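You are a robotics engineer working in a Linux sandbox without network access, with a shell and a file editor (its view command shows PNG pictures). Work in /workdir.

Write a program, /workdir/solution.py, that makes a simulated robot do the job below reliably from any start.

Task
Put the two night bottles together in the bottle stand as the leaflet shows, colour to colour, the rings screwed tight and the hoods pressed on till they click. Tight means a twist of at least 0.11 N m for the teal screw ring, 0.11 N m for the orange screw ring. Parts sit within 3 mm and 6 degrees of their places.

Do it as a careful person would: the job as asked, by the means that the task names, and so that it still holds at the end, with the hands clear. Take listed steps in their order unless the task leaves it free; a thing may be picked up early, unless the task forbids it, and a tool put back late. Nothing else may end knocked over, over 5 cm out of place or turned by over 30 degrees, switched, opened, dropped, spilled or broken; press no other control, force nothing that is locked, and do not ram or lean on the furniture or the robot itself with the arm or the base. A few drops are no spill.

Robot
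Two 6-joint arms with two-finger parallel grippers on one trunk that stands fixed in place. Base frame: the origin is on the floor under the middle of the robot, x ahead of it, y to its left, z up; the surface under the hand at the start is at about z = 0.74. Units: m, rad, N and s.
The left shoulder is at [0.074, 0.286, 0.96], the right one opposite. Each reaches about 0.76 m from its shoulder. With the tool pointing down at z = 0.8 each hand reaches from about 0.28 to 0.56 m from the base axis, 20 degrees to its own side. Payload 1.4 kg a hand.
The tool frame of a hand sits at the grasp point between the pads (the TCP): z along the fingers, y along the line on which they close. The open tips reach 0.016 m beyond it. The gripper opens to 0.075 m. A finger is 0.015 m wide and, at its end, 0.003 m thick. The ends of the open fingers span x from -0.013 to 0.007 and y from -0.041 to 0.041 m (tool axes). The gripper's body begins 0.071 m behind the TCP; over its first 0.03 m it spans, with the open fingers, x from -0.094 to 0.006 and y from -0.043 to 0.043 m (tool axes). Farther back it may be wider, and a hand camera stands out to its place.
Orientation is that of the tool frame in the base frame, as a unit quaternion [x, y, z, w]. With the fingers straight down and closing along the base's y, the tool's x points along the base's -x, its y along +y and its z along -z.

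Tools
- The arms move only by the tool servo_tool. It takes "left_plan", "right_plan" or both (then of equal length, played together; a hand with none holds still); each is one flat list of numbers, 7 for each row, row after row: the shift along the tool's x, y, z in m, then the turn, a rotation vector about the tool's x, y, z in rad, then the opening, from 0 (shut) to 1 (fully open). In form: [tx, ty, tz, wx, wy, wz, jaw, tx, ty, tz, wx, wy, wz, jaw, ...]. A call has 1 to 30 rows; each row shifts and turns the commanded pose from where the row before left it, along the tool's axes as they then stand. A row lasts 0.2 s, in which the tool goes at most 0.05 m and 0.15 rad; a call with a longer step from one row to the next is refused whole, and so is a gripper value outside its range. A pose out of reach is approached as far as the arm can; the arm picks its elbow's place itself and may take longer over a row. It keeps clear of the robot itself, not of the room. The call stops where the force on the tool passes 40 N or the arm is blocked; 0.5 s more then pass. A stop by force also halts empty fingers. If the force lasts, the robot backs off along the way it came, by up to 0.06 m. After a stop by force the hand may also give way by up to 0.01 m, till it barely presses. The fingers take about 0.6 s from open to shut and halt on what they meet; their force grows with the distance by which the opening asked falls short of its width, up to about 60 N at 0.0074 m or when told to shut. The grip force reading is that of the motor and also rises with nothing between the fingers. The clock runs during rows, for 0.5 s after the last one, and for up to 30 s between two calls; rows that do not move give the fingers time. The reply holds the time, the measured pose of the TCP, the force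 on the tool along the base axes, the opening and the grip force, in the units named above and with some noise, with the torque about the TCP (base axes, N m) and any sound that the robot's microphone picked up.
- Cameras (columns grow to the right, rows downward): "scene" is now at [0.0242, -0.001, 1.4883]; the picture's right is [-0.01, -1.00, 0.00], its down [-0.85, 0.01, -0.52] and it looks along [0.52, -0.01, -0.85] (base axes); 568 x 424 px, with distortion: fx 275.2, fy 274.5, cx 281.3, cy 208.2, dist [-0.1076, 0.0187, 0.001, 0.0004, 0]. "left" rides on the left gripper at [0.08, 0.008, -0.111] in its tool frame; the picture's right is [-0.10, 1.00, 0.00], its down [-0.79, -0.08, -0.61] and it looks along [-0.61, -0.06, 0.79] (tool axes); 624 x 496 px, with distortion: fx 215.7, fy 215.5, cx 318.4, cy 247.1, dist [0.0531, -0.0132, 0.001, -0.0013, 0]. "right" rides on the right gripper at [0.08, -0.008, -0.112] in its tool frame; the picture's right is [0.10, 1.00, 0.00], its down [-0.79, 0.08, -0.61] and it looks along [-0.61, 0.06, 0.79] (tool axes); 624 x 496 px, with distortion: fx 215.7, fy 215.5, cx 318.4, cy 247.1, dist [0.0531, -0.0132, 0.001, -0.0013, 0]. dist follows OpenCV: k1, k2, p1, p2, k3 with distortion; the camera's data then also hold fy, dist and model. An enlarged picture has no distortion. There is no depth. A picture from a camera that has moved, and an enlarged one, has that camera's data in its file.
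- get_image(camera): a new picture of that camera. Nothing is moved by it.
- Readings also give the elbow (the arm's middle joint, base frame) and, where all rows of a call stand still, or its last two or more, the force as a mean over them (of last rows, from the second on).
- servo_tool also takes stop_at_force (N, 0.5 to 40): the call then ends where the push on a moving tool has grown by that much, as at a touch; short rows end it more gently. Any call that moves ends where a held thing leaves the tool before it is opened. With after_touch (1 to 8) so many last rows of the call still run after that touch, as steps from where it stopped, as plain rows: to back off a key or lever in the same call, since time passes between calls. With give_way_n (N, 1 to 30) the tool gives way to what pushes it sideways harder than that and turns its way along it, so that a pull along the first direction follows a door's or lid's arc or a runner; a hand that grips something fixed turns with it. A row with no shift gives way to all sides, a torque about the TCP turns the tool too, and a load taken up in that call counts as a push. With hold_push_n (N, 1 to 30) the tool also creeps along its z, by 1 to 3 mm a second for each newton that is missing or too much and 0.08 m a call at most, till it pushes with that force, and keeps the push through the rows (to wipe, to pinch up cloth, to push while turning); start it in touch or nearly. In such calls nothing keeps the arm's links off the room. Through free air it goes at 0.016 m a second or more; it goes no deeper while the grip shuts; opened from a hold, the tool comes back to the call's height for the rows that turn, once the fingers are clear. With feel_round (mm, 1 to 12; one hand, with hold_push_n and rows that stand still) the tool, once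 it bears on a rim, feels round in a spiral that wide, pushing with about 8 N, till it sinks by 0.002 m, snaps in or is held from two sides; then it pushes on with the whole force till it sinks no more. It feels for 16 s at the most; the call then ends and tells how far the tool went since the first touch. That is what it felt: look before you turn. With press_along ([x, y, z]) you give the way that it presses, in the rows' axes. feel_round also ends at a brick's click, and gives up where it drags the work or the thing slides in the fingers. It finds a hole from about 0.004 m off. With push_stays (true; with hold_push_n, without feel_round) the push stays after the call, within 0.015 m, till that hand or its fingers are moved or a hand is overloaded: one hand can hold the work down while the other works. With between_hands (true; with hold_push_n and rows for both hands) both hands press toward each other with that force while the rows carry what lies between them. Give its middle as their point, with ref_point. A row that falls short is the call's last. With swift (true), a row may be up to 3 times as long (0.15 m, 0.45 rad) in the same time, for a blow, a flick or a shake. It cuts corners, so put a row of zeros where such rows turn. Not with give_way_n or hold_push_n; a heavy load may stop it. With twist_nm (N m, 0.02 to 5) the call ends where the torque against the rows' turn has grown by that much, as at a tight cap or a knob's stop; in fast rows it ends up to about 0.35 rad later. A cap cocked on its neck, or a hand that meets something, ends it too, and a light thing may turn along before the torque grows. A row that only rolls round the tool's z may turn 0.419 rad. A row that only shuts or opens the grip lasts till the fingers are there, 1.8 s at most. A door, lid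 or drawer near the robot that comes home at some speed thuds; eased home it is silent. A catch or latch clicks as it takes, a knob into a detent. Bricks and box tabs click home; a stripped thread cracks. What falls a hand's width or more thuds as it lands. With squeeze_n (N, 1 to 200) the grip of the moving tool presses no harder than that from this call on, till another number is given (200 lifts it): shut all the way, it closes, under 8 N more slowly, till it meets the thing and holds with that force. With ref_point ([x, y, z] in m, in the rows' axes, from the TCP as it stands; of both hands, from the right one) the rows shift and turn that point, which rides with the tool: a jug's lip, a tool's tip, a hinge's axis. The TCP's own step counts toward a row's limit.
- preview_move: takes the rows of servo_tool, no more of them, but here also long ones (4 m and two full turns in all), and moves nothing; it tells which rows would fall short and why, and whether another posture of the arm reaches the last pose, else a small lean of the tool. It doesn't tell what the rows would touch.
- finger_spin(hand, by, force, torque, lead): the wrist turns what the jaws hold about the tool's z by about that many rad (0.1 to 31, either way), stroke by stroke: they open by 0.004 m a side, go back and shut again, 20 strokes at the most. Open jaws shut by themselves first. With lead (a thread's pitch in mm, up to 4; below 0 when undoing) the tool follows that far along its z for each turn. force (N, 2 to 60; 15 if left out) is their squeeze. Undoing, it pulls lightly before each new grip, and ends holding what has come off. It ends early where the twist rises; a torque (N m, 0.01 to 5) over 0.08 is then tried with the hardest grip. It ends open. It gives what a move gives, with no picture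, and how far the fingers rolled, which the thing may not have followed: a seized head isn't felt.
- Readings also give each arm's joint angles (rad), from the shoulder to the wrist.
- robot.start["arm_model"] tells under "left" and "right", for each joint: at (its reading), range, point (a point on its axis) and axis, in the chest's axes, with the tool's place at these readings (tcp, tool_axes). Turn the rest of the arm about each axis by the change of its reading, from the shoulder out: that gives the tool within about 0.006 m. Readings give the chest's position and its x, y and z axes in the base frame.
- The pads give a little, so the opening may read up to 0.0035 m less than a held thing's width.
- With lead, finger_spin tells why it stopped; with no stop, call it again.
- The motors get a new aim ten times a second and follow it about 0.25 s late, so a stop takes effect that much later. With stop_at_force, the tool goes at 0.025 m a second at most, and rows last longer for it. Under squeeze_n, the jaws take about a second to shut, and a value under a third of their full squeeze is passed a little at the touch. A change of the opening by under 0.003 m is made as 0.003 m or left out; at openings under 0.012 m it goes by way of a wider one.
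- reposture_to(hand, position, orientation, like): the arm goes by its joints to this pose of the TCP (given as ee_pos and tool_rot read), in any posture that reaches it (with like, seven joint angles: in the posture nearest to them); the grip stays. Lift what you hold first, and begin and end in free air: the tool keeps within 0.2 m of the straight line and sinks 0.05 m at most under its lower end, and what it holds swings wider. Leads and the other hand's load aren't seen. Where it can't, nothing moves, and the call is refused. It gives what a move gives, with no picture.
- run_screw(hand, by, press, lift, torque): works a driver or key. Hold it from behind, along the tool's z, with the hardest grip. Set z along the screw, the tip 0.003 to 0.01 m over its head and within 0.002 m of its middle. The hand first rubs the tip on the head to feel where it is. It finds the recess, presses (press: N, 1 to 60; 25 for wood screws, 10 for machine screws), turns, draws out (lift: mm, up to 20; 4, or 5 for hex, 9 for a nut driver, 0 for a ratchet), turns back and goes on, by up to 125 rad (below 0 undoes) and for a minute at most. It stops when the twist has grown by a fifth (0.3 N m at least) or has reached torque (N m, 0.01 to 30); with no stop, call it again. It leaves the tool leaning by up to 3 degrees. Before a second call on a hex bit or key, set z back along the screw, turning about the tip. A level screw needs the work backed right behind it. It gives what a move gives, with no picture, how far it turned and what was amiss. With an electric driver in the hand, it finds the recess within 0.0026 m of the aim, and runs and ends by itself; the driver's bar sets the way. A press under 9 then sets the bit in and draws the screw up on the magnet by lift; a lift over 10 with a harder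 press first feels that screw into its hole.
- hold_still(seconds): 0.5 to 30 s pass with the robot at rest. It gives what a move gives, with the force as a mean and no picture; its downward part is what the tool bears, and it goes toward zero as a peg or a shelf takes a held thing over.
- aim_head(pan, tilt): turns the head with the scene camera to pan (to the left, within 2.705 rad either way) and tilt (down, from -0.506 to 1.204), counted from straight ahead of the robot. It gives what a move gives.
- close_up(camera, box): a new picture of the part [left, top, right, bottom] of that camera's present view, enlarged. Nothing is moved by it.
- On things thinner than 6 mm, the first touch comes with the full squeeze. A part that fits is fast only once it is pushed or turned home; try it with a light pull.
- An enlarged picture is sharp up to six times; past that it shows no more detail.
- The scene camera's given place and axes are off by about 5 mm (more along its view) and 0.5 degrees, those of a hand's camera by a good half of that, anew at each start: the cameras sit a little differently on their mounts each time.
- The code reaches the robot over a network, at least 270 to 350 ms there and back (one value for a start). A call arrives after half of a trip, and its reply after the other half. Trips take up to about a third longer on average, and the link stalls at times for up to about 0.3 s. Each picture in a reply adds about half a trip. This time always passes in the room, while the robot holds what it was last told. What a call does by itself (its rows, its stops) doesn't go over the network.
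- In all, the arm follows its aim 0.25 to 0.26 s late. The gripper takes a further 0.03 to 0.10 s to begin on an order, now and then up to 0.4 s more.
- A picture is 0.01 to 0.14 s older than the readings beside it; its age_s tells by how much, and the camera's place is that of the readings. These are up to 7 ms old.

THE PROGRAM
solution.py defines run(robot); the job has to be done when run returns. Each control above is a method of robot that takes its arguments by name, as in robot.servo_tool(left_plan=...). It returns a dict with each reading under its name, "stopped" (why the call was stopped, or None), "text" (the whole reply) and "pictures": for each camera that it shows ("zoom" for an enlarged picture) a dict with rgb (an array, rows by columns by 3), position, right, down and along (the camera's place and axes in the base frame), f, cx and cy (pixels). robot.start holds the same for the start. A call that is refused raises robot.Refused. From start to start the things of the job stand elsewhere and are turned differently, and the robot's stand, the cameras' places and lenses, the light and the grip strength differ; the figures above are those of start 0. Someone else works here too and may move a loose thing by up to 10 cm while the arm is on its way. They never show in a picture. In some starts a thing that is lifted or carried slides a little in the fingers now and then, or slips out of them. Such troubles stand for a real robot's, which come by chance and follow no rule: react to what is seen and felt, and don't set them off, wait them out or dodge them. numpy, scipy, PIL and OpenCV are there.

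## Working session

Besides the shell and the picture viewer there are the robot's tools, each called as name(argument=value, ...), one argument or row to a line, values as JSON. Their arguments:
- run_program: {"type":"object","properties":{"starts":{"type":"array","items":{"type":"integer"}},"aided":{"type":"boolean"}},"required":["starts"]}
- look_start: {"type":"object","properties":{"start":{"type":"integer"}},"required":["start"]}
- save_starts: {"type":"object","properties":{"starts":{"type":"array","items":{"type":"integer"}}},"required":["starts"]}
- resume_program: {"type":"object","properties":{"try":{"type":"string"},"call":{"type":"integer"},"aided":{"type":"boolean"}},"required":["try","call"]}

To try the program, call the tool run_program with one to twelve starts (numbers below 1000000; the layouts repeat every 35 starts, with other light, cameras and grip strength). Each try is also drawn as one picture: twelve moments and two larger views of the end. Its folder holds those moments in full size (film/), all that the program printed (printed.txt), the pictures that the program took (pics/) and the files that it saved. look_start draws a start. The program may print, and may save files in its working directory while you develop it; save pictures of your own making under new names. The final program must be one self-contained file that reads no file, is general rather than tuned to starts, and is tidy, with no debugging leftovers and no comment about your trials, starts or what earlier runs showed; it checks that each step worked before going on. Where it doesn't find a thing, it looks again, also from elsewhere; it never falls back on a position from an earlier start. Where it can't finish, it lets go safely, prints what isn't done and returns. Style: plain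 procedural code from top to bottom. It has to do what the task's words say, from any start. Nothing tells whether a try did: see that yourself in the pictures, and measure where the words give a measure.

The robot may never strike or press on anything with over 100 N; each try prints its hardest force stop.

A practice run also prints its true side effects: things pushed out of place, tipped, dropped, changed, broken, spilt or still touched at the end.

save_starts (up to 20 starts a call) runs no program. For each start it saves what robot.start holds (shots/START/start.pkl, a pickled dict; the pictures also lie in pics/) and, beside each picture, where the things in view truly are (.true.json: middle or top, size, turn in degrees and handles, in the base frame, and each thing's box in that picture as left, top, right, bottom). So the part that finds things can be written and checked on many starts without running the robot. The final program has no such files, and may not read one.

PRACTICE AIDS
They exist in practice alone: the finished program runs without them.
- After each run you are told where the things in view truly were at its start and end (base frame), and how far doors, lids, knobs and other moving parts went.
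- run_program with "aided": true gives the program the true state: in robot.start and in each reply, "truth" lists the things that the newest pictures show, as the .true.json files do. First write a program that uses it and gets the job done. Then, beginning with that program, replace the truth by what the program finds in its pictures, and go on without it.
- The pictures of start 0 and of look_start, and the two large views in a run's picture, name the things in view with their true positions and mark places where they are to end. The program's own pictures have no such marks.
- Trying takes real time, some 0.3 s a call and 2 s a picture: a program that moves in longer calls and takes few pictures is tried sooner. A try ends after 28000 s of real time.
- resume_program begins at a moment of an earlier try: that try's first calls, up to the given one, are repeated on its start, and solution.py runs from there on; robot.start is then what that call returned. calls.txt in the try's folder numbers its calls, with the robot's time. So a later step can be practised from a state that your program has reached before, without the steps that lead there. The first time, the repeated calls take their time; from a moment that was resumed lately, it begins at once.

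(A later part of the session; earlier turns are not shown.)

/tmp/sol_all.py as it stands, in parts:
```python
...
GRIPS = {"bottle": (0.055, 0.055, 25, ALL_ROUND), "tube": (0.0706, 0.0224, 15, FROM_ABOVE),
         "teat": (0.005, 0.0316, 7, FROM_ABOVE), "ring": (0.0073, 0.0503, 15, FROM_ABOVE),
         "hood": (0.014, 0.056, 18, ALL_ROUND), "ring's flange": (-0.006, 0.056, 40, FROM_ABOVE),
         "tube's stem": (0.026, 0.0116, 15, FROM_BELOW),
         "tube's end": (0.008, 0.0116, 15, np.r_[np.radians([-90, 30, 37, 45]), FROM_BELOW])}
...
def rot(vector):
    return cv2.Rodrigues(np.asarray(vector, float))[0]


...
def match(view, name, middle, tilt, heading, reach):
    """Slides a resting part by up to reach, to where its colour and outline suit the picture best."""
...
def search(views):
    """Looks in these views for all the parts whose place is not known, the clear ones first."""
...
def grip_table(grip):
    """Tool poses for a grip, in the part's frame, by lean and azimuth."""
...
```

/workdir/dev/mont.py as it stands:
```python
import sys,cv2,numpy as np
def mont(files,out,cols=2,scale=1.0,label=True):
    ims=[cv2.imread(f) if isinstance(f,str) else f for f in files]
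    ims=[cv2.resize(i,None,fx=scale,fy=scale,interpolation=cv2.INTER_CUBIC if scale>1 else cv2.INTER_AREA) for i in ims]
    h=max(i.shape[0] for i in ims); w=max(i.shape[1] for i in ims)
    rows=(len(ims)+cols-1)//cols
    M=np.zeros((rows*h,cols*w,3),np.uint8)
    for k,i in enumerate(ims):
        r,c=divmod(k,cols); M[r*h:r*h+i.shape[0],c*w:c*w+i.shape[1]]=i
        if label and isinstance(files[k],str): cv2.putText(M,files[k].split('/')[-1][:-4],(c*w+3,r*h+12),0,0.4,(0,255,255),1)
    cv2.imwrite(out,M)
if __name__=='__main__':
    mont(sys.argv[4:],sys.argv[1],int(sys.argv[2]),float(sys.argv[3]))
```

```bash
cd /workdir/dev && cat > pickerr.py <<'EOF'
from load import *
import re
rows={}
for f in sorted(glob.glob('/workdir/runs/%s_start*/log.txt'%sys.argv[1])):
    cur=None
    for l in open(f):
        m=re.match(r"#(\d+) pick (\w+ \w+) (\w+) (.+) lean (-?\d+) az (\d+)",l)
        if m: cur=dict(n=m[2],h=m[3],g=m[4],lean=int(m[5]),call=m[1],k=0)
        if not cur: continue
        m=re.search(r"appr 0 \w+ miss (\[.*?\])",l)
        if m and 'jaw' not in cur: cur['miss']=eval(m[1])
        m=re.search(r"jaws 0 .* o ([\d.]+)/",l)
        if m and 'jaw' not in cur: cur['jaw']=float(m[1])
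        if 'PRINT' in l and 'jaw' in cur: print(f.split('/')[-2],cur,l.strip()[:90]);cur=None;continue
        m=re.search(r"look True .* x (\[.*?\]) (\[.*?\])",l)
        if m and 'jaw' in cur:
            x=np.array(eval(m[1]))/1000;a=np.radians(eval(m[2])[1])
            L=GRIPS[cur['g']][3];i=np.abs(np.degrees(L)-cur['lean']).argmin();p,R=(t[i,0] for t in grip_table(cur['g']))
            Rt=rot([0,0,0])@R.T   # part axes in tool
            h=GRIPS[cur['g']][0];ax=Rt[:,2];across=np.array([0,1.,0]);own=np.stack([np.cross(across,ax),across,ax],-1)
            ax2=(own@rot([0,a,0]))[:,2]
            e=(x+ax2*h-(-p@R+ax*h))@Rt*1000
            rows.setdefault(cur['g'],[]).append((f.split('/')[-2][4:],cur['call'],cur['h'][0],cur['lean'],round(e[0],1),round(e[2],1),round(np.degrees(a),1),cur['miss']));cur=None
for g,v in rows.items():
    a=np.array([r[4:7] for r in v]);print(g,len(v),'median fwd, up, tilt',np.median(a,0),'sd',a.std(0))
    if g in sys.argv[2:]:
        for r in v: print('   ',*r)
EOF
python3 pickerr.py 027 tube
```

```text
027_start11 {'n': 'orange tube', 'h': 'left', 'g': 'tube', 'lean': 36, 'call': '160', 'k': 0, 'miss': [0.4, 0.4, 1.2], 'jaw': 0.0} #183 PRINT the jaws did not close on the orange tube as they should
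027_start16 {'n': 'teal tube', 'h': 'left', 'g': 'tube', 'lean': 28, 'call': '122', 'k': 0, 'miss': [0.2, -0.0, -0.3], 'jaw': 0.0} #137 PRINT the jaws did not close on the teal tube as they should
027_start16 {'n': 'orange tube', 'h': 'left', 'g': "tube's stem", 'lean': 100, 'call': '147', 'k': 0, 'miss': [-0.6, 0.4, -0.2], 'jaw': 0.0099} #164 PRINT the jaws did not close on the orange tube as they should
027_start16 {'n': 'orange tube', 'h': 'left', 'g': "tube's stem", 'lean': 100, 'call': '229', 'k': 0, 'miss': [0.3, -0.2, 1.8], 'jaw': 0.0099} #250 PRINT the jaws did not close on the orange tube as they should
027_start16 {'n': 'orange tube', 'h': 'left', 'g': "tube's stem", 'lean': 100, 'call': '260', 'k': 0, 'miss': [0.0, 0.2, 0.5], 'jaw': 0.01} #277 PRINT the jaws did not close on the orange tube as they should
027_start16 {'n': 'orange tube', 'h': 'left', 'g': "tube's stem", 'lean': 100, 'call': '287', 'k': 0, 'miss': [-0.1, -0.1, 0.1], 'jaw': 0.0099} #310 PRINT the jaws did not close on the orange tube as they should
027_start16 {'n': 'orange tube', 'h': 'left', 'g': "tube's stem", 'lean': 100, 'call': '320', 'k': 0, 'miss': [1.0, -0.3, 1.0], 'jaw': 0.0099} #339 PRINT the jaws did not close on the orange tube as they should
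027_start16 {'n': 'orange tube', 'h': 'left', 'g': "tube's stem", 'lean': 100, 'call': '349', 'k': 0, 'miss': [-0.4, -0.0, 0.6], 'jaw': 0.0099} #376 PRINT the jaws did not close on the orange tube as they should
027_start16 {'n': 'orange tube', 'h': 'left', 'g': "tube's stem", 'lean': 100, 'call': '386', 'k': 0, 'miss': [0.2, 0.6, 1.5], 'jaw': 0.01} #404 PRINT the jaws did not close on the orange tube as they should
027_start16 {'n': 'orange tube', 'h': 'left', 'g': "tube's stem", 'lean': 100, 'call': '414', 'k': 0, 'miss': [-0.1, 0.6, -0.3], 'jaw': 0.0089} #433 PRINT the jaws did not close on the orange tube as they should
027_start16 {'n': 'orange tube', 'h': 'left', 'g': "tube's stem", 'lean': 100, 'call': '443', 'k': 0, 'miss': [0.1, -0.3, -0.7], 'jaw': 0.0} #462 PRINT the jaws did not close on the orange tube as they should
027_start17 {'n': 'orange ring', 'h': 'right', 'g': 'ring', 'lean': 28, 'call': '436', 'k': 0, 'miss': [0.8, 0.3, 1.0], 'jaw': 0.0541} #457 PRINT the right hand stopped in row 3 (right hand): the held thing left the tool; the
027_start3 {'n': 'teal tube', 'h': 'right', 'g': 'tube', 'lean': 10, 'call': '126', 'k': 0, 'miss': [0.6, -0.6, 1.0], 'jaw': 0.0398} #141 PRINT the jaws did not close on the teal tube as they should
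027_start3 {'n': 'orange ring', 'h': 'right', 'g': 'ring', 'lean': 10, 'call': '444', 'k': 0, 'miss': [-0.1, -0.4, 0.6], 'jaw': 0.0542} #470 PRINT the right hand stopped in row 4 (right hand): the held thing left the tool; the
027_start3 {'n': 'orange ring', 'h': 'right', 'g': 'ring', 'lean': 10, 'call': '480', 'k': 0, 'miss': [1.0, 0.5, 1.7], 'jaw': 0.054} #499 PRINT the right hand stopped in row 3 (right hand): the held thing left the tool; the
027_start5 {'n': 'teal ring', 'h': 'left', 'g': 'ring', 'lean': 10, 'call': '295', 'k': 0, 'miss': [0.8, 0.8, 0.0], 'jaw': 0.0488} #316 PRINT the left hand stopped in row 6 (left hand): the held thing left the tool; the c
bottle 24 median fwd, up, tilt [-1.1   1.15 -0.2 ] sd [1.6084 1.4459 0.5544]
tube 23 median fwd, up, tilt [-1.   0.4  0.2] sd [2.3165 2.4203 0.7638]
    start11 112 r 43 0.8 -0.2 0.5 [0.1, 0.3, -0.4]
    start12 112 r 10 -1.0 0.3 0.0 [-0.3, -0.3, 0.7]
    start12 157 l 20 -1.5 -0.1 0.2 [-1.0, 0.6, 0.2]
    start16 174 r 20 -8.4 -1.2 -0.8 [-0.3, 0.7, -0.5]
    start17 110 l 28 0.4 1.3 0.3 [0.7, -0.6, 1.1]
    start17 161 r 36 -1.5 0.1 1.0 [-0.3, 1.0, -0.0]
    start19 126 r 10 -1.7 1.3 -0.1 [-0.0, 0.6, -0.2]
    start19 190 r 78 0.8 0.6 0.7 [-1.0, -1.2, 1.3]
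    start22 129 l 43 -1.8 1.5 1.1 [-0.9, -0.2, -0.3]
    start22 172 r 78 -0.4 -0.3 0.4 [0.3, -0.4, 0.1]
    start22 293 r 58 0.4 -1.3 -0.1 [0.2, -0.2, -0.5]
    start26 107 l 36 -1.0 -4.4 0.8 [0.3, 0.0, 0.9]
    start26 164 l 50 -0.4 0.1 0.2 [-0.2, 0.4, 0.3]
    start3 151 r 68 -0.7 -0.6 0.5 [0.1, -0.4, -0.2]
    start3 199 l 20 2.8 0.4 0.2 [0.7, -0.2, -0.2]
    start34 112 l 10 -0.7 2.0 0.0 [0.9, -0.0, 1.1]
    start34 157 r -30 -4.2 1.5 -1.4 [1.3, 0.5, 1.2]
    start5 113 r 28 -2.2 1.6 -0.3 [0.5, 0.3, 0.2]
    start5 162 l 50 -1.1 1.6 -0.3 [-0.1, -0.3, 0.1]
    start7 112 l 36 -2.1 1.3 0.2 [-0.6, 0.9, 0.2]
    start7 178 r 50 -6.3 -9.6 -2.5 [0.3, 0.6, -0.2]
    start9 133 r 10 -1.0 0.4 0.4 [0.5, -0.6, 0.7]
    start9 221 r 58 -3.4 0.7 0.0 [0.0, -0.1, 0.0]
teat 21 median fwd, up, tilt [-0.7  0.7 -0.2] sd [1.2685 1.208  1.2134]
ring 19 median fwd, up, tilt [-0.2  0.9  0. ] sd [1.8249 1.621  0.3527]
hood 18 median fwd, up, tilt [0.   0.   0.05] sd [1.583  1.4852 2.3715]
tube's stem 1 median fwd, up, tilt [-6.2  5.8  0. ] sd [0. 0. 0.]
tube's end 1 median fwd, up, tilt [-0.8 -1.4  0.5] sd [0. 0. 0.]
```

View /workdir/runs/027_start16/o131.jpg

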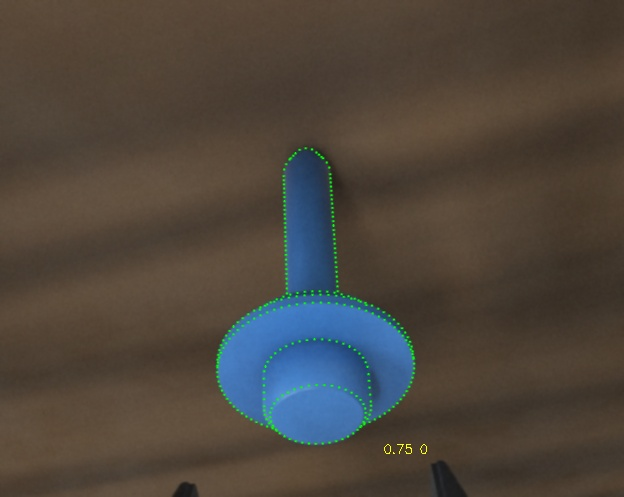

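```bash
cd /workdir/dev && cat >> pickerr.py <<'EOF'
by={}
for g,v in rows.items():
    for r in v: by.setdefault((r[0],r[2]),[]).append('%s%d(%.1f,%.1f)'%(g[:2],r[3],r[4]-r[7][0],r[5]-r[7][2]))
for k,v in sorted(by.items()): print(*k,' '.join(v))
EOF
python3 pickerr.py 027 | tail -24; grep fingers ../runs/027*/log.txt | awk '{printf "%s %s %s; ",substr($1,13,8),$3,$4}'
```

```text
start11 l bo0(-2.3,1.5)
start11 r bo28(2.2,4.3) tu43(0.7,0.2)
start12 l bo28(-1.7,2.3) tu20(-0.5,-0.3) te20(-0.1,1.8) ri50(3.5,5.3) ho10(0.0,2.0) ho20(0.6,-0.6)
start12 r bo20(0.3,1.0) tu10(-0.7,-0.4) te20(-2.0,0.7) ri36(-1.1,-0.5)
start16 l bo50(-0.1,0.0) tu85(-6.2,6.3)
start16 r bo28(-2.8,-0.1) tu20(-8.1,-0.7)
start17 l bo28(-2.7,0.1) tu28(-0.3,0.2) te20(-2.0,-0.5) te28(-0.5,0.6) ri20(-1.6,0.6) ho20(0.4,0.6)
start17 r bo36(-0.2,-1.5) tu36(-1.2,0.1) ri28(-3.7,-0.5) ho28(-2.8,1.0)
start19 l bo20(-1.2,-0.8) te10(1.3,-1.2) ri20(-0.4,-0.3) ho20(0.3,-0.2)
start19 r bo28(-4.2,0.2) tu10(-1.7,1.5) tu78(1.8,-0.7) te20(-2.4,-0.5) ri20(-3.4,1.1) ho20(0.3,-1.2)
start22 l bo10(-0.3,-0.1) tu43(-0.9,1.8) te20(-3.7,-0.5) te10(0.0,-1.3) ri20(-1.6,0.2) ho20(-1.2,0.4)
start22 r bo10(-1.3,0.8) tu78(-0.7,-0.4) tu58(0.2,-0.8) ri10(1.4,2.7) ho10(-0.2,-0.4)
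start26 l bo10(-1.7,1.8) tu36(-1.3,-5.3) tu50(-0.2,-0.2) te10(-2.7,1.6) te20(-4.8,-2.0) ri10(0.1,1.6) ho10(0.8,-0.3) ho28(-5.0,-2.1)
start26 r bo28(-0.4,2.0) ri36(-1.3,-0.4)
start3 l bo10(1.0,0.5) tu20(2.1,0.6) te36(-0.3,-0.3) ho20(4.2,2.5)
start3 r bo28(-1.4,1.2) tu68(-0.8,-0.4) te10(0.2,1.3) ri10(0.0,2.2) ri10(0.1,2.4) ho20(0.0,-0.1)
start34 l bo36(-2.2,-0.3) tu10(-1.6,0.9) te10(-1.9,0.3) te10(-2.6,0.7) ri10(-2.1,0.7) ho10(-0.9,0.5)
start34 r bo10(-1.2,0.8) tu-30(-5.5,0.3) ri20(-0.3,0.7) ho50(-0.6,-0.3)
start5 l bo10(0.0,1.1) tu50(-1.0,1.5) te10(-0.5,-0.8)
start5 r bo10(0.4,3.9) tu28(-2.7,1.4) te20(0.4,1.6) ri28(-4.2,-0.7)
start7 l bo10(-1.6,1.4) tu36(-1.5,1.1) te20(-2.0,1.3) te10(0.1,-0.6) ri0(-2.3,0.8) ho10(-0.4,0.1) ho10(-2.2,-2.5)
start7 r bo20(-2.9,0.6) tu50(-6.6,-9.4) ri36(-1.6,-0.4)
start9 l bo10(-0.2,0.6) te10(0.5,2.2) te10(-1.4,-0.2) ri0(-0.2,0.8) ho0(0.9,2.4) tu115(-1.1,-1.7)
start9 r bo28(-3.6,1.3) tu10(-1.5,-0.3) tu58(-3.4,0.7) te10(-0.5,0.1) ri28(-0.4,1.6) ho28(-0.8,-0.8)
start11/ left 0.98; start11/ right 0.99; start12/ left 1.0; start12/ right 0.97; start16/ left 0.5; start16/ right 1.0; start17/ left 0.95; start17/ right 0.61; start19/ left 0.98; start19/ right 0.96; start22/ left 1.0; start22/ right 1.0; start26/ left 1.0; start26/ right 0.9; start3/l left 0.92; start3/l right 0.62; start34/ left 1.0; start34/ right 1.0; start5/l left 1.0; start5/l right 0.97; start7/l left 1.0; start7/l right 0.92; start9/l left 1.0; start9/l right 0.99; 
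```

```bash
cd /workdir && awk '/^#295 pick/{f=1} f' runs/027_start5/log.txt | head -50 | cut -c1-240;  awk '/^#436 pick/{f=1} f' runs/027_start17/log.txt | head -40 | cut -c1-240
```

```text
#295 pick teal ring left ring lean 10 az 10 cost 0.5 open 72.3
#296  travel right [250.0, -500.0, 1000.0] miss [0.1, -4.0, -0.7] F [-2.3, 2.9, -1.8] T [0.0, 0.08, -0.02] o 0.0441/0.1
#297  travel left [360.1, 329.9, 874.9] miss [-0.6, 3.7, 0.9] F [3.5, 0.1, -0.4] T [-0.06, 0.04, -0.04] o 0.0718/0.1
#298  check left trin:0.67/0 thoo:0.73/0 osle:0.71/2 obot:0.80/0 osoc:0.71/0 tsle:0.55/0 missing []
#304   appr 0 True miss [0.8, -0.7, 0.9] rot 0.2 F [1.7, 0.2, 0.5] T [0.07, 0.05, -0.05] o 0.0718/0.1
#305  look True teal ring trin:0.73/0 x  [-0.0, 0.1] true [363, 326, 748] t0 est-true [-3.2, 3.8, 0.6]
#307   appr 22.0 True miss [-0.2, -0.1, 0.3] rot 0.5 F [-0.4, -0.6, 2.0] T [0.02, 0.05, 0.02] o 0.0718/0.0
#308  look True teal ring trin:0.71/0 x  [0.0, 0.2] true [363, 326, 748] t0 est-true [-3.3, 3.9, 0.6]
#311   appr 8.0 True miss [0.0, 0.2, 0.4] rot 0.2 F [-0.3, -0.4, 2.2] T [-0.03, 0.07, 0.02] o 0.0718/0.1
#313   appr 0 True miss [0.8, 0.8, 0.0] rot 0.2 F [-2.4, 0.3, 2.0] T [-0.06, 0.04, 0.02] o 0.0718/0.0
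#314   jaws 0 F [-1.3, 0.3, 1.8] T [-0.09, 0.03, -0.03] o 0.0488/16.1
#315   rise F [0.7, 0.2, -2.1] T [-0.04, -0.02, 0.01] o 0.0488/16.0
#315 seat teal ring cost 0.3
#316   TEXT heard: thud stopped in row 6 (left hand): the held thing left the tool; the commanded pose is now the measured one
#316 PRINT the left hand stopped in row 6 (left hand): the held thing left the tool; the commanded pose is now the measured one
#316   unload from [412.7, 228.2, 931.6] F [2.0, -0.4, 0.7] T [0.04, -0.02, 0.07] o 0.0281/0.1
#316   unloaded [412.7, 228.2, 931.6] F [2.0, -0.4, 0.7] T [0.04, -0.02, 0.07] o 0.0281/0.1
#318   jaws 14.0 F [-0.2, -0.3, 0.0] T [0.0, 0.0, 0.0] o 0.014/0.1
#320 CHECKPOINT next teal ring t 642.5 cpu 51
#322  travel left [250.0, 500.0, 1000.0] miss [0.1, -0.3, -0.7] F [-0.7, -0.7, -1.4] T [0.05, 0.0, 0.05] o 0.014/0.1
#326  check scene ttea:0.82/0 otea:0.72/0 tbot:0.77/0 otub:0.86/0 tsoc:0.72/0 obot:0.90/1 osoc:0.72/0 tsle:0.80/3 osle:0.73/1 thoo:0.61/0 missing ['teal ring']
#326  check scene ttea:0.74/0 ttub:0.94/0 otea:0.71/0 tbot:0.85/2 otub:0.82/1 tsoc:0.70/0 obot:0.90/1 osoc:0.73/0 tsle:0.67/1 osle:0.75/1 ohoo:0.70/2 thoo:0.64/1 orin:0.77/0 missing ['teal ring']
#326  check scene ttea:0.77/0 otea:0.75/0 tbot:0.85/1 otub:0.82/0 tsoc:0.66/0 obot:0.90/1 osoc:0.74/0 tsle:0.65/1 ohoo:0.74/2 orin:0.77/0 missing ['teal ring']
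#326   found teal ring [387.1, 291.7, 748.5] tilt 179 true [389, 287, 748] t180 est-true [-1.9, 4.7, 0.5]
#326  search scene missing []
#327  check scene trin:0.67/2 missing []
#327 pick orange ring right ring lean 28 az 10 cost 1.0 open 72.3
#328  travel right [618.9, -242.5, 875.2] miss [-0.4, 1.9, 0.4] F [-9.2, -1.1, -1.0] T [-0.1, 0.04, 0.0] o 0.0722/0.0
#329  check right ohoo:0.94/0 orin:0.73/0 missing []
#334   appr 0 True miss [0.9, 0.3, 1.6] rot 0.4 F [-7.8, -0.2, 0.7] T [-0.03, 0.05, 0.02] o 0.0722/0.0
#335  look True orange ring orin:0.79/0 x  [-0.0, 0.3] true [626, -252, 748] t0 est-true [-2.8, 9.8, 0.7]
#338   appr 22.0 True miss [-0.4, -0.5, -0.1] rot 0.3 F [0.6, 0.6, 1.7] T [-0.01, 0.05, -0.01] o 0.0722/0.1
#339  look True orange ring orin:0.80/0 x  [-0.0, 0.3] true [626, -252, 748] t0 est-true [-2.7, 9.8, 0.7]
#342   appr 8.0 True miss [-0.6, -0.9, -0.4] rot 0.2 F [-0.3, -0.1, 1.8] T [0.02, 0.07, -0.03] o 0.0722/0.1
#345   appr 0 True miss [-0.1, 0.1, -0.5] rot 0.1 F [0.8, 0.4, 1.4] T [0.03, 0.08, 0.02] o 0.0722/0.0
#346   jaws 0 F [-4.1, -0.2, 2.0] T [0.05, -0.04, 0.03] o 0.0488/15.4
#347   rise F [2.4, 0.6, -1.6] T [0.06, -0.02, -0.03] o 0.0488/15.8
#347 seat orange ring cost 0.5
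#348  travel right [460.6, -27.2, 934.9] miss [-1.5, -2.2, 1.2] F [2.8, 1.8, 1.0] T [-0.07, 0.03, 0.05] o 0.0488/15.4
#349  check right ttea:0.74/1 otea:0.69/0 obot:0.82/2 osoc:0.73/1 thoo:0.65/0 trin:0.67/11 missing []
#350  travel left [405.0, 299.1, 940.0] miss [-0.2, -1.7, 0.4] F [0.4, 0.2, 1.5] T [0.06, 0.08, 0.01] o 0.0745/0.1
#351  check left trin:0.76/1 thoo:0.63/1 osle:0.64/4 otea:0.58/0 ttea:0.43/1 tsle:0.62/0 otub:0.60/11 ttub:0.66/7 obot:0.70/5 tbot:0.70/5 osoc:0.68/3 tsoc:0.82/1 ohoo:0.79/0 missing []
#351  watch True
#353  look True orange ring osoc:0.90/19 obot:0.71/7 otub:0.90/2 otea:0.75/1 orin:0.77/1 | otub:0.87/0 otea:0.52/3 orin:0.71/2 x [12.1, 0.0, 22.7] [-0.0, -0.1] true [463, -33, 916] t1 est-true [-1.4, 6.0, 0.5]
#356   appr 49.0 True miss [-0.5, 0.0, -0.6] rot 0.2 F [4.3, 2.7, 0.8] T [-0.05, 0.02, 0.04] o 0.0488/15.2
#360   appr 23.0 True miss [-1.2, 0.3, 1.6] rot 0.2 F [-5.0, -3.3, -0.9] T [-0.03, -0.02, -0.04] o 0.0488/15.2
#362  look True orange ring osoc:0.94/22 obot:0.58/6 otub:0.84/0 otea:0.74/4 orin:0.77/2 | obot:0.70/0 otub:0.61/1 otea:0.64/9 orin:0.73/1 x [11.6, 0.0, 23.1] [0.0, -0.3] true [464, -35, 878] t0 est-true [-1.5, 6.5, 0.0]
#366   appr 12.0 True miss [0.3, 0.3, 1.3] rot 0.4 F [-4.5, -2.7, 0.0] T [-0.08, -0.02, 0.0] o 0.0488/15.8
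#369   appr 0 True miss [0.2, -0.1, 0.2] rot 0.4 F [-0.1, 0.1, 2.2] T [-0.1, 0.1, 0.01] o 0.0488/16.2
#371  look True orange ring osoc:0.93/14 obot:0.62/5 orin:0.84/0 | obot:0.72/12 otea:0.45/3 orin:0.73/1 x [11.8, -0.0, 23.0] [0.0, 0.2] true [462, -34, 857] t0 est-true [-0.6, 6.9, 0.1]
#436 pick orange ring right ring lean 28 az 20 cost 1.2 open 72.3
#438  travel left [250.0, 500.0, 1000.0] miss [1.7, 1.9, 0.4] F [-2.0, -2.2, -1.6] T [-0.04, 0.0, 0.0] o 0.0749/0.1
#439  travel right [528.7, -167.6, 875.2] miss [0.2, 1.0, 2.3] F [-4.7, -1.6, 0.1] T [0.02, 0.07, 0.07] o 0.0746/0.1
#440  check right orin:0.69/0 ohoo:0.73/2 otea:0.70/0 otub:0.56/0 obot:0.84/1 osoc:0.75/0 ttea:0.63/0 trin:0.57/0 tsle:0.76/0 tbot:0.84/0 tsoc:0.88/0 osle:0.83/1 thoo:0.50/4 missing []
#445   appr 0 True miss [-0.8, 0.6, 0.6] rot 0.3 F [-2.0, -0.5, 1.7] T [-0.05, 0.0, -0.03] o 0.0746/0.1
#446  look True orange ring orin:0.76/0 x  [-0.1, 0.3] true [534, -170, 748] t0 est-true [-1.8, 4.0, 0.8]
#449   appr 22.0 True miss [0.3, 0.1, 0.4] rot 0.2 F [-2.0, -0.4, 2.0] T [-0.06, 0.06, -0.02] o 0.0746/0.1
#450  look True orange ring orin:0.77/0 x  [-0.1, 0.4] true [534, -170, 748] t0 est-true [-1.8, 3.9, 0.7]
#453   appr 8.0 True miss [-0.4, -0.7, 0.1] rot 0.3 F [-0.2, 0.4, 1.9] T [-0.02, 0.06, -0.07] o 0.0746/0.2
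#455   appr 0 True miss [0.8, 0.3, 1.0] rot 0.5 F [-4.0, -1.2, 1.8] T [0.01, 0.06, -0.06] o 0.0746/0.0
#456   jaws 0 F [0.5, 0.4, 0.8] T [0.0, 0.06, -0.01] o 0.0541/10.5
#457   TEXT stopped in row 3 (right hand): the held thing left the tool; the commanded pose is now the measured one
#457 PRINT the right hand stopped in row 3 (right hand): the held thing left the tool; the commanded pose is now the measured one
#458   unload from [531.6, -165.9, 801.3] F [0.1, -0.1, -0.2] T [-0.02, -0.01, 0.01] o 0.0132/0.1
#458   unloaded [531.6, -165.9, 801.3] F [0.1, -0.1, -0.2] T [-0.02, -0.01, 0.01] o 0.0132/0.1
#460   jaws 14.0 F [-0.2, 0.0, -0.2] T [0.03, 0.02, -0.01] o 0.0139/0.1
#461 CHECKPOINT next orange ring t 951.0 cpu 57
#463  travel right [250.0, -500.0, 1000.0] miss [-1.9, 0.7, 1.5] F [2.9, -2.4, 1.1] T [0.0, -0.08, -0.07] o 0.0139/0.1
#467  check scene otea:0.79/0 ttea:0.71/0 trin:0.60/0 otub:0.86/1 obot:0.95/1 tbot:0.95/0 osoc:0.72/0 tsoc:0.69/1 tsle:0.82/1 osle:0.82/2 thoo:0.60/1 missing ['orange ring']
#467  check scene otea:0.76/0 ttea:0.58/0 trin:0.59/0 otub:0.80/0 obot:0.93/0 tbot:0.96/0 osoc:0.72/0 tsoc:0.72/0 tsle:0.84/2 osle:0.86/3 ohoo:0.79/2 thoo:0.63/1 missing ['orange ring']
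#467  check scene otea:0.77/0 otub:0.79/1 obot:0.93/0 osoc:0.67/0 tsle:0.77/1 ohoo:0.80/1 missing ['orange ring']
#467   found orange ring [534.0, -165.9, 748.5] tilt 0 true [535, -170, 748] t0 est-true [-1.0, 4.1, 0.5]
#467  search scene missing []
#467 pick orange ring right ring lean 28 az 20 cost 1.3 open 72.3
#468  travel right [530.0, -167.4, 875.2] miss [2.9, 2.0, -0.9] F [-4.1, -0.9, 0.2] T [-0.08, 0.04, 0.02] o 0.0719/0.1
#469  check right orin:0.69/0 ohoo:0.76/1 otea:0.71/0 otub:0.64/0 obot:0.83/0 osoc:0.72/0 ttea:0.73/0 trin:0.63/0 tsle:0.74/0 tbot:0.83/0 tsoc:0.88/0 osle:0.77/1 thoo:0.92/4 missing []
#474   appr 0 True miss [-1.0, -0.7, 0.2] rot 0.1 F [0.2, -0.3, 2.0] T [-0.08, 0.06, 0.03] o 0.0719/0.0
#475  look True orange ring orin:0.77/0 x  [-0.2, 0.3] true [535, -170, 748] t0 est-true [-1.7, 4.6, 0.4]
#477   appr 22.0 True miss [-1.2, -0.0, -0.1] rot 0.1 F [-0.6, -0.3, 2.1] T [-0.02, 0.07, -0.01] o 0.0719/0.0
#478  look True orange ring orin:0.79/0 x  [-0.3, 0.4] true [535, -170, 748] t0 est-true [-1.6, 4.5, 0.4]
#482   appr 8.0 True miss [-0.2, -0.3, 0.2] rot 0.2 F [0.1, 0.2, 2.3] T [-0.01, 0.04, -0.01] o 0.0719/0.2
#484   appr 0 True miss [1.2, 0.1, 0.6] rot 0.3 F [-4.7, -1.4, 1.8] T [0.0, 0.04, 0.0] o 0.0719/0.0
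#485   jaws 0 F [-2.2, -0.7, 2.3] T [0.02, 0.09, 0.02] o 0.0488/14.7
#486   rise F [0.3, 0.4, -2.2] T [0.06, -0.09, 0.01] o 0.0488/14.9
#486 seat orange ring cost 0.9
#487  travel right [521.1, -11.9, 932.3] miss [3.4, 0.2, -1.8] F [-3.3, -2.4, 0.2] T [0.01, 0.06, 0.04] o 0.0488/14.9
#488  check right otea:0.69/0 otub:0.63/0 obot:0.85/1 ttea:0.86/0 trin:0.54/0 osoc:0.77/1 tbot:0.91/1 tsle:0.73/0 tsoc:0.71/0 thoo:0.74/1 missing []
#489  travel left [354.1, 275.2, 940.0] miss [3.3, -0.3, 0.6] F [3.0, 1.2, 1.0] T [0.03, 0.09, 0.07] o 0.0749/0.2
#490  check left thoo:0.59/0 ttea:0.61/2 trin:0.43/1! tbot:0.90/3 tsoc:0.81/1 otea:0.82/0 otub:0.94/0 osle:0.84/1 obot:0.85/0 osoc:0.71/0 ohoo:0.58/1 missing []
#490  watch True
```

```bash
cd /workdir && ls runs/027_start16/pics | head -8; ls runs/027_start16/pics | wc -l; python3 dev/mont.py /tmp/m.png 3 0.8 runs/027_start16/pics/003*zoom.png runs/027_start3/pics/005*zoom.png runs/027_start17/pics/005*zoom.png runs/027_start16/pics/005*zoom.png runs/027_start3/pics/003*zoom.png runs/027_start11/pics/003*zoom.png
```

```text
000_left.json
000_left.png
000_right.json
000_right.png
000_scene.json
000_scene.png
003_zoom.json
003_zoom.png
270[ WARN:0@0.023] global loadsave.cpp:275 findDecoder imread_('runs/027_start3/pics/005*zoom.png'): can't open/read file: check file path/integrity
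[ WARN:0@0.023] global loadsave.cpp:275 findDecoder imread_('runs/027_start17/pics/005*zoom.png'): can't open/read file: check file path/integrity
[ WARN:0@0.023] global loadsave.cpp:275 findDecoder imread_('runs/027_start16/pics/005*zoom.png'): can't open/read file: check file path/integrity
Traceback (most recent call last):
  File "/workdir/dev/mont.py", line 13, in <module>
    mont(sys.argv[4:],sys.argv[1],int(sys.argv[2]),float(sys.argv[3]))
    ~~~~^^^^^^^^^^^^^^^^^^^^^^^^^^^^^^^^^^^^^^^^^^^^^^^^^^^^^^^^^^^^^^
  File "/workdir/dev/mont.py", line 4, in mont
    ims=[cv2.resize(i,None,fx=scale,fy=scale,interpolation=cv2.INTER_CUBIC if scale>1 else cv2.INTER_AREA) for i in ims]
         ~~~~~~~~~~^^^^^^^^^^^^^^^^^^^^^^^^^^^^^^^^^^^^^^^^^^^^^^^^^^^^^^^^^^^^^^^^^^^^^^^^^^^^^^^^^^^^^^^
cv2.error: OpenCV(4.12.0) /io/opencv/modules/imgproc/src/resize.cpp:4208: error: (-215:Assertion failed) !ssize.empty() in function 'resize'
```

```bash
cd /workdir; wc -l src/*.py; cat src/a_geometry.py
```

```text
  179 src/a_geometry.py
  233 src/b_vision.py
  212 src/c_filter.py
  178 src/d_motion.py
  223 src/e_search.py
  259 src/f_plan.py
  462 src/g_steps.py
 1746 total
"""Assemble two baby bottles in their stand: bottles, vent tubes, teats, screw rings, hoods.

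Every part is a solid of revolution, found by fitting its outline in the pictures. One Kalman
filter holds the parts' poses together with the errors of the cameras and of the arms' readings.
"""
from contextlib import suppress
from itertools import product
from types import SimpleNamespace

import cv2
import numpy as np
from scipy.spatial import ConvexHull
from scipy.spatial.transform import Rotation

# ---------------------------------------------------------------- dimensions

TABLE = 0.74
TABLE_AREA = (0.18, 0.85), (-0.62, 0.62)
LEAFLET = (0.15, 0.42, 0.26)        # how far it leans back, its width, its height
UP = np.array([0.0, 0.0, 1.0])
SIDE = {"left": 1, "right": -1}
OTHER = {"left": "right", "right": "left"}
COLOURS = ("teal", "orange")

# Profiles of the parts: (radius, height) in mm, from the foot outwards and up.
PROFILES = {
    "socket": [(28, 12), (33.2, 12), (33.2, 36), (30.8, 36), (28, 33), (28, 12)],
    "bottle": [(0, 0), (25, 0), (27.5, 3), (27.5, 75), (20.5, 85), (20.5, 100), (0, 100)],
    "tube": [(0, 0), (3.3, 0), (5.8, 5), (5.8, 60.5), (16, 60.5), (17.6, 66.5), (21, 66.5), (21, 68.5),
             (11.2, 68.5), (11.2, 77.5), (10, 79), (0, 79)],
    "teat": [(0, 0), (21, 0), (21, 2.5), (15.8, 2.5), (15.4, 16), (12, 21.5), (5, 27), (4.3, 30),
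             (5.5, 34), (4.5, 37), (2.5, 38), (0, 38)],
    "ring": [(22.5, 0), (28.5, 0), (28.5, 3.7), (25.3, 3.7), (24.2, 17), (17, 17), (17, 14),
             (22.5, 14), (22.5, 0)],
    "hood": [(0, 0), (29, 0), (29, 7), (28.3, 7.5), (27.3, 30), (24.6, 40), (22, 47), (17.4, 52),
             (12, 54), (0, 54)],
    "sleeve": [(7, 8), (10.6, 8), (10.6, 74), (7, 74), (7, 8)],
}
# The plates under the two sockets and the two sleeves: length, width, thickness, corner radius.
PLATES = {"socket": (0.21, 0.104, 0.012, 0.02), "sleeve": (0.124, 0.06, 0.008, 0.016)}
# How far a part that is not upright can be tilted when it is at rest (degrees).
TILTS = {"bottle": (90, 180), "tube": (76, 67, 136, 180), "teat": (114, 180), "ring": (180,), "hood": (92, 180)}
CLEAR_ABOVE = {"bottle": 80}        # the glass neck's rim is too faint beside its thread to be of use
PRINTED_LINES = {"bottle": [(27.5, 19), (27.5, 57), (27.5, 70)]}

# The grips: the fingertips' height over the part's foot, its width there, the squeeze in N, and the
# angles between the tool and the part's axis that the part's shape allows.
FROM_ABOVE = np.radians([-30, -15, 0, 10, 20, 28, 36, 43, 50, 58, 68, 78, 90])
ALL_ROUND = np.r_[np.radians([-90, -75, -60, -45]), FROM_ABOVE]
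FROM_BELOW = np.radians([-150, -135, -120, -105, 55, 70, 85, 100, 115, 130, 145])
GRIPS = {"bottle": (0.055, 0.055, 25, ALL_ROUND), "tube": (0.0706, 0.0224, 15, FROM_ABOVE),
         "teat": (0.005, 0.0316, 7, FROM_ABOVE), "ring": (0.0073, 0.0503, 15, FROM_ABOVE),
         "hood": (0.014, 0.056, 18, ALL_ROUND), "ring's flange": (-0.006, 0.056, 40, FROM_ABOVE),
         "tube's stem": (0.026, 0.0116, 15, FROM_BELOW),
         "tube's end": (0.008, 0.0116, 15, np.r_[np.radians([-90, 30, 37, 45]), FROM_BELOW])}
SPARE_GRIPS = {"tube": ("tube's stem", "tube's end")}       # good for moving a part, not for fitting it
# Tilts (degrees) at which a part can be left on the table, each with the tilts at which it may be let go for that.
RELEASES = {"bottle": {0: (0,), 90: (90,)}, "tube": {76: (76, 92)}, "teat": {0: (0, 35), 114: (114,)},
            "ring": {0: (0, 45)}, "hood": {0: (0, 25), 92: (92, 110)}}
SOFT = ("bottle", "teat", "hood")
# Where a part goes, in the leaflet's order: onto what, its foot's height over that one's foot, how far
# it reaches over what is there, and how much of that way is a close fit.
SEATS = {"bottle": ("socket", 0.012, 0.024, 0.024), "tube": ("bottle", 0.0335, 0.0665, 0.007),
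         "teat": ("bottle", 0.102, 0.011, 0.011), "ring": ("bottle", 0.0955, 0.045, 0.01),
         "hood": ("bottle", 0.095, 0.045, 0.014)}
THREAD_PITCH, TIGHT_HEIGHT = 0.004, 0.091
MOST_ATTEMPTS = 10                  # at any one part

# The arm: link lengths (m), joint ranges (rad), and the hand camera's place in the tool frame.
UPPER_ARM, FOREARM, FOREARM_BEND = 0.264, np.hypot(0.245, 0.06), np.arctan2(0.06, 0.245)
WRIST_LINK, WRIST_TO_TCP = 0.074, np.array([0.044, 0.0, 0.1663])
JOINT_LOW = np.array([-2.58, -1.536, 0.035, -1.536, 0.035, -2.059])
JOINT_HIGH = np.array([3.02, 2.059, 3.054, 1.536, 3.107, 2.059])
JOINT_STIFFNESS = np.array([300, 460, 370, 16, 10, 10])     # N m per rad
OPEN = 0.075

# The gripper as convex pieces, each a list of slabs (z, x from, x to, y from, y to) in mm.
# A finger's y counts outwards from its pad.
FINGER_PIECES = [[(16, -5, 6.5, 0, 2.7), (-12, -30, 6.5, 0, 7.7)],
                 [(-12, -30, 6.5, 0, 7.7), (-36, -58, 7, 0, 18)],
                 [(-36, -58, 7, 0, 18), (-45, -94, 7, 0, 25), (-66, -94, 7, 0, 28)]]
BODY_PIECES = [[(-57, -94, 6, -44, 44), (-102, -94, 6, -44, 44)],
               [(-102, -74, -14, -30, 30), (-200, -74, -14, -30, 30)],
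               [(-105, -15, 80, -12, 12), (-125, -15, 80, -12, 12)],
               [(-98, 92, 97, -26, 26), (-116, 68, 111, -26, 26), (-142, 68, 78, -26, 26)]]
# A finger's outline as the hand's camera sees it.
FINGER_OUTLINE = np.array([(-29.8, 0.8, -12.3), (-14.4, -0.1, 4.8), (-4.6, 0, 15.6), (5.5, 0, 15.5),
                           (6.1, 2.7, 16.1), (6.3, 7.6, -11.9), (6.6, 15.4, -31.4)]) / 1000

S = SimpleNamespace()      # everything that the program knows during one run


# ---------------------------------------------------------------- rotations and kinematics

def unit(v):
    return v / (np.linalg.norm(v, axis=-1, keepdims=True) + 1e-12)


def rot(vector):
    return cv2.Rodrigues(np.asarray(vector, float))[0]


def rotvec(R):
    return Rotation.from_matrix(R).as_rotvec()


def turn_onto(a, b):
    """The smallest rotation that takes direction a to direction b."""
    axis = np.cross(a, b)
    return rot(unit(axis) * np.arctan2(np.linalg.norm(axis), a @ b))


def about(point, R=np.eye(3)):
    """Maps a shift and a turn about point, in the axes R, to a twist about the base origin."""
    M = np.kron(np.eye(2), R)
    M[:3, 3:] = np.cross(point, R.T).T
    return M


def tool_axes(azimuth, lean):
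    """Tool orientation with level jaws, the fingers leaning from straight down towards azimuth."""
    azimuth, lean = np.broadcast_arrays(np.asarray(azimuth, float), np.asarray(lean, float))
    ca, sa, cl, sl = np.cos(azimuth), np.sin(azimuth), np.cos(lean), np.sin(lean)
    return np.stack([np.stack([-ca * cl, -sa * cl, -sl], -1), np.stack([-sa, ca, 0 * ca], -1),
                     np.stack([ca * sl, sa * sl, -cl], -1)], -1)


def shoulder(hand):
    return np.array([0.06, 0.3 * SIDE[hand], 0.96])


def solve_arm(hand, p, R):
    """Joint angles for tool poses (any leading shape), and the length that the arm has to spare."""
    side, z = SIDE[hand], R[..., 2]
    wrist = p - R @ WRIST_TO_TCP - shoulder(hand)
    yaw = np.arctan2(wrist[..., 1], wrist[..., 0])
    out = np.stack([np.cos(yaw), np.sin(yaw), 0 * yaw], -1)
    pitch = np.arctan2((z * out).sum(-1), z[..., 2]) % (2 * np.pi)
    u = np.hypot(wrist[..., 0], wrist[..., 1]) - 0.02 - WRIST_LINK * np.sin(pitch)
    v = wrist[..., 2] - WRIST_LINK * np.cos(pitch)
    span = np.hypot(u, v)
    bend = np.arccos(np.clip((span ** 2 - UPPER_ARM ** 2 - FOREARM ** 2) / (2 * UPPER_ARM * FOREARM), -1, 1))
    lift = np.arctan2(u, v) - np.arctan2(FOREARM * np.sin(bend), UPPER_ARM + FOREARM * np.cos(bend))
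    elbow = bend + FOREARM_BEND
    swing = np.pi / 2 + side * np.arcsin(np.clip((z * np.cross(UP, out)).sum(-1), -1, 1))
    zero = np.cos(pitch)[..., None] * out - np.sin(pitch)[..., None] * UP
    roll = -side * np.arctan2((R[..., 0] * np.cross(z, zero)).sum(-1), (R[..., 0] * zero).sum(-1))
    return np.stack([-side * yaw, lift, elbow, pitch - lift - elbow, swing, roll], -1), UPPER_ARM + FOREARM - span


def arm_frames(hand, q):
    """A point on each joint's axis, the axes, and the tool pose for joint angles q."""
    side = SIDE[hand]
    out = np.array([np.cos(q[0]), -side * np.sin(q[0]), 0.0])
    across = np.cross(UP, out)
    pitch = q[1] + q[2] + q[3]
    upper, fore, link, zero = (np.sin(a) * out + np.cos(a) * UP
                               for a in (q[1], q[1] + q[2] - FOREARM_BEND, pitch, pitch + np.pi / 2))
    points = np.cumsum([shoulder(hand), 0.02 * out, UPPER_ARM * upper, FOREARM * fore,
                        WRIST_LINK * link, np.zeros(3)], axis=0)
    z = np.sin(q[4]) * link - side * np.cos(q[4]) * across
    x = np.cos(q[5]) * zero - side * np.sin(q[5]) * np.cross(z, zero)
    R = np.stack([x, np.cross(z, x), z], -1)
    axes = np.array([-side * UP, across, across, across, -side * zero, -side * z])
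    return points, axes, points[5] + R @ WRIST_TO_TCP, R


def slab_corners(slabs):
    return np.array([(x, y, z) for z, x0, x1, y0, y1 in slabs for x in (x0, x1) for y in (y0, y1)]) / 1000


def gripper_faces(opening):
    """Face equations of the gripper's convex pieces in the tool frame."""
    pieces = [slab_corners(slabs) for slabs in BODY_PIECES]
    pieces += [(slab_corners(slabs) + [0, opening / 2, 0]) * [1, side, 1]
               for slabs in FINGER_PIECES for side in (1, -1)]
    return [ConvexHull(piece).equations for piece in pieces]
```

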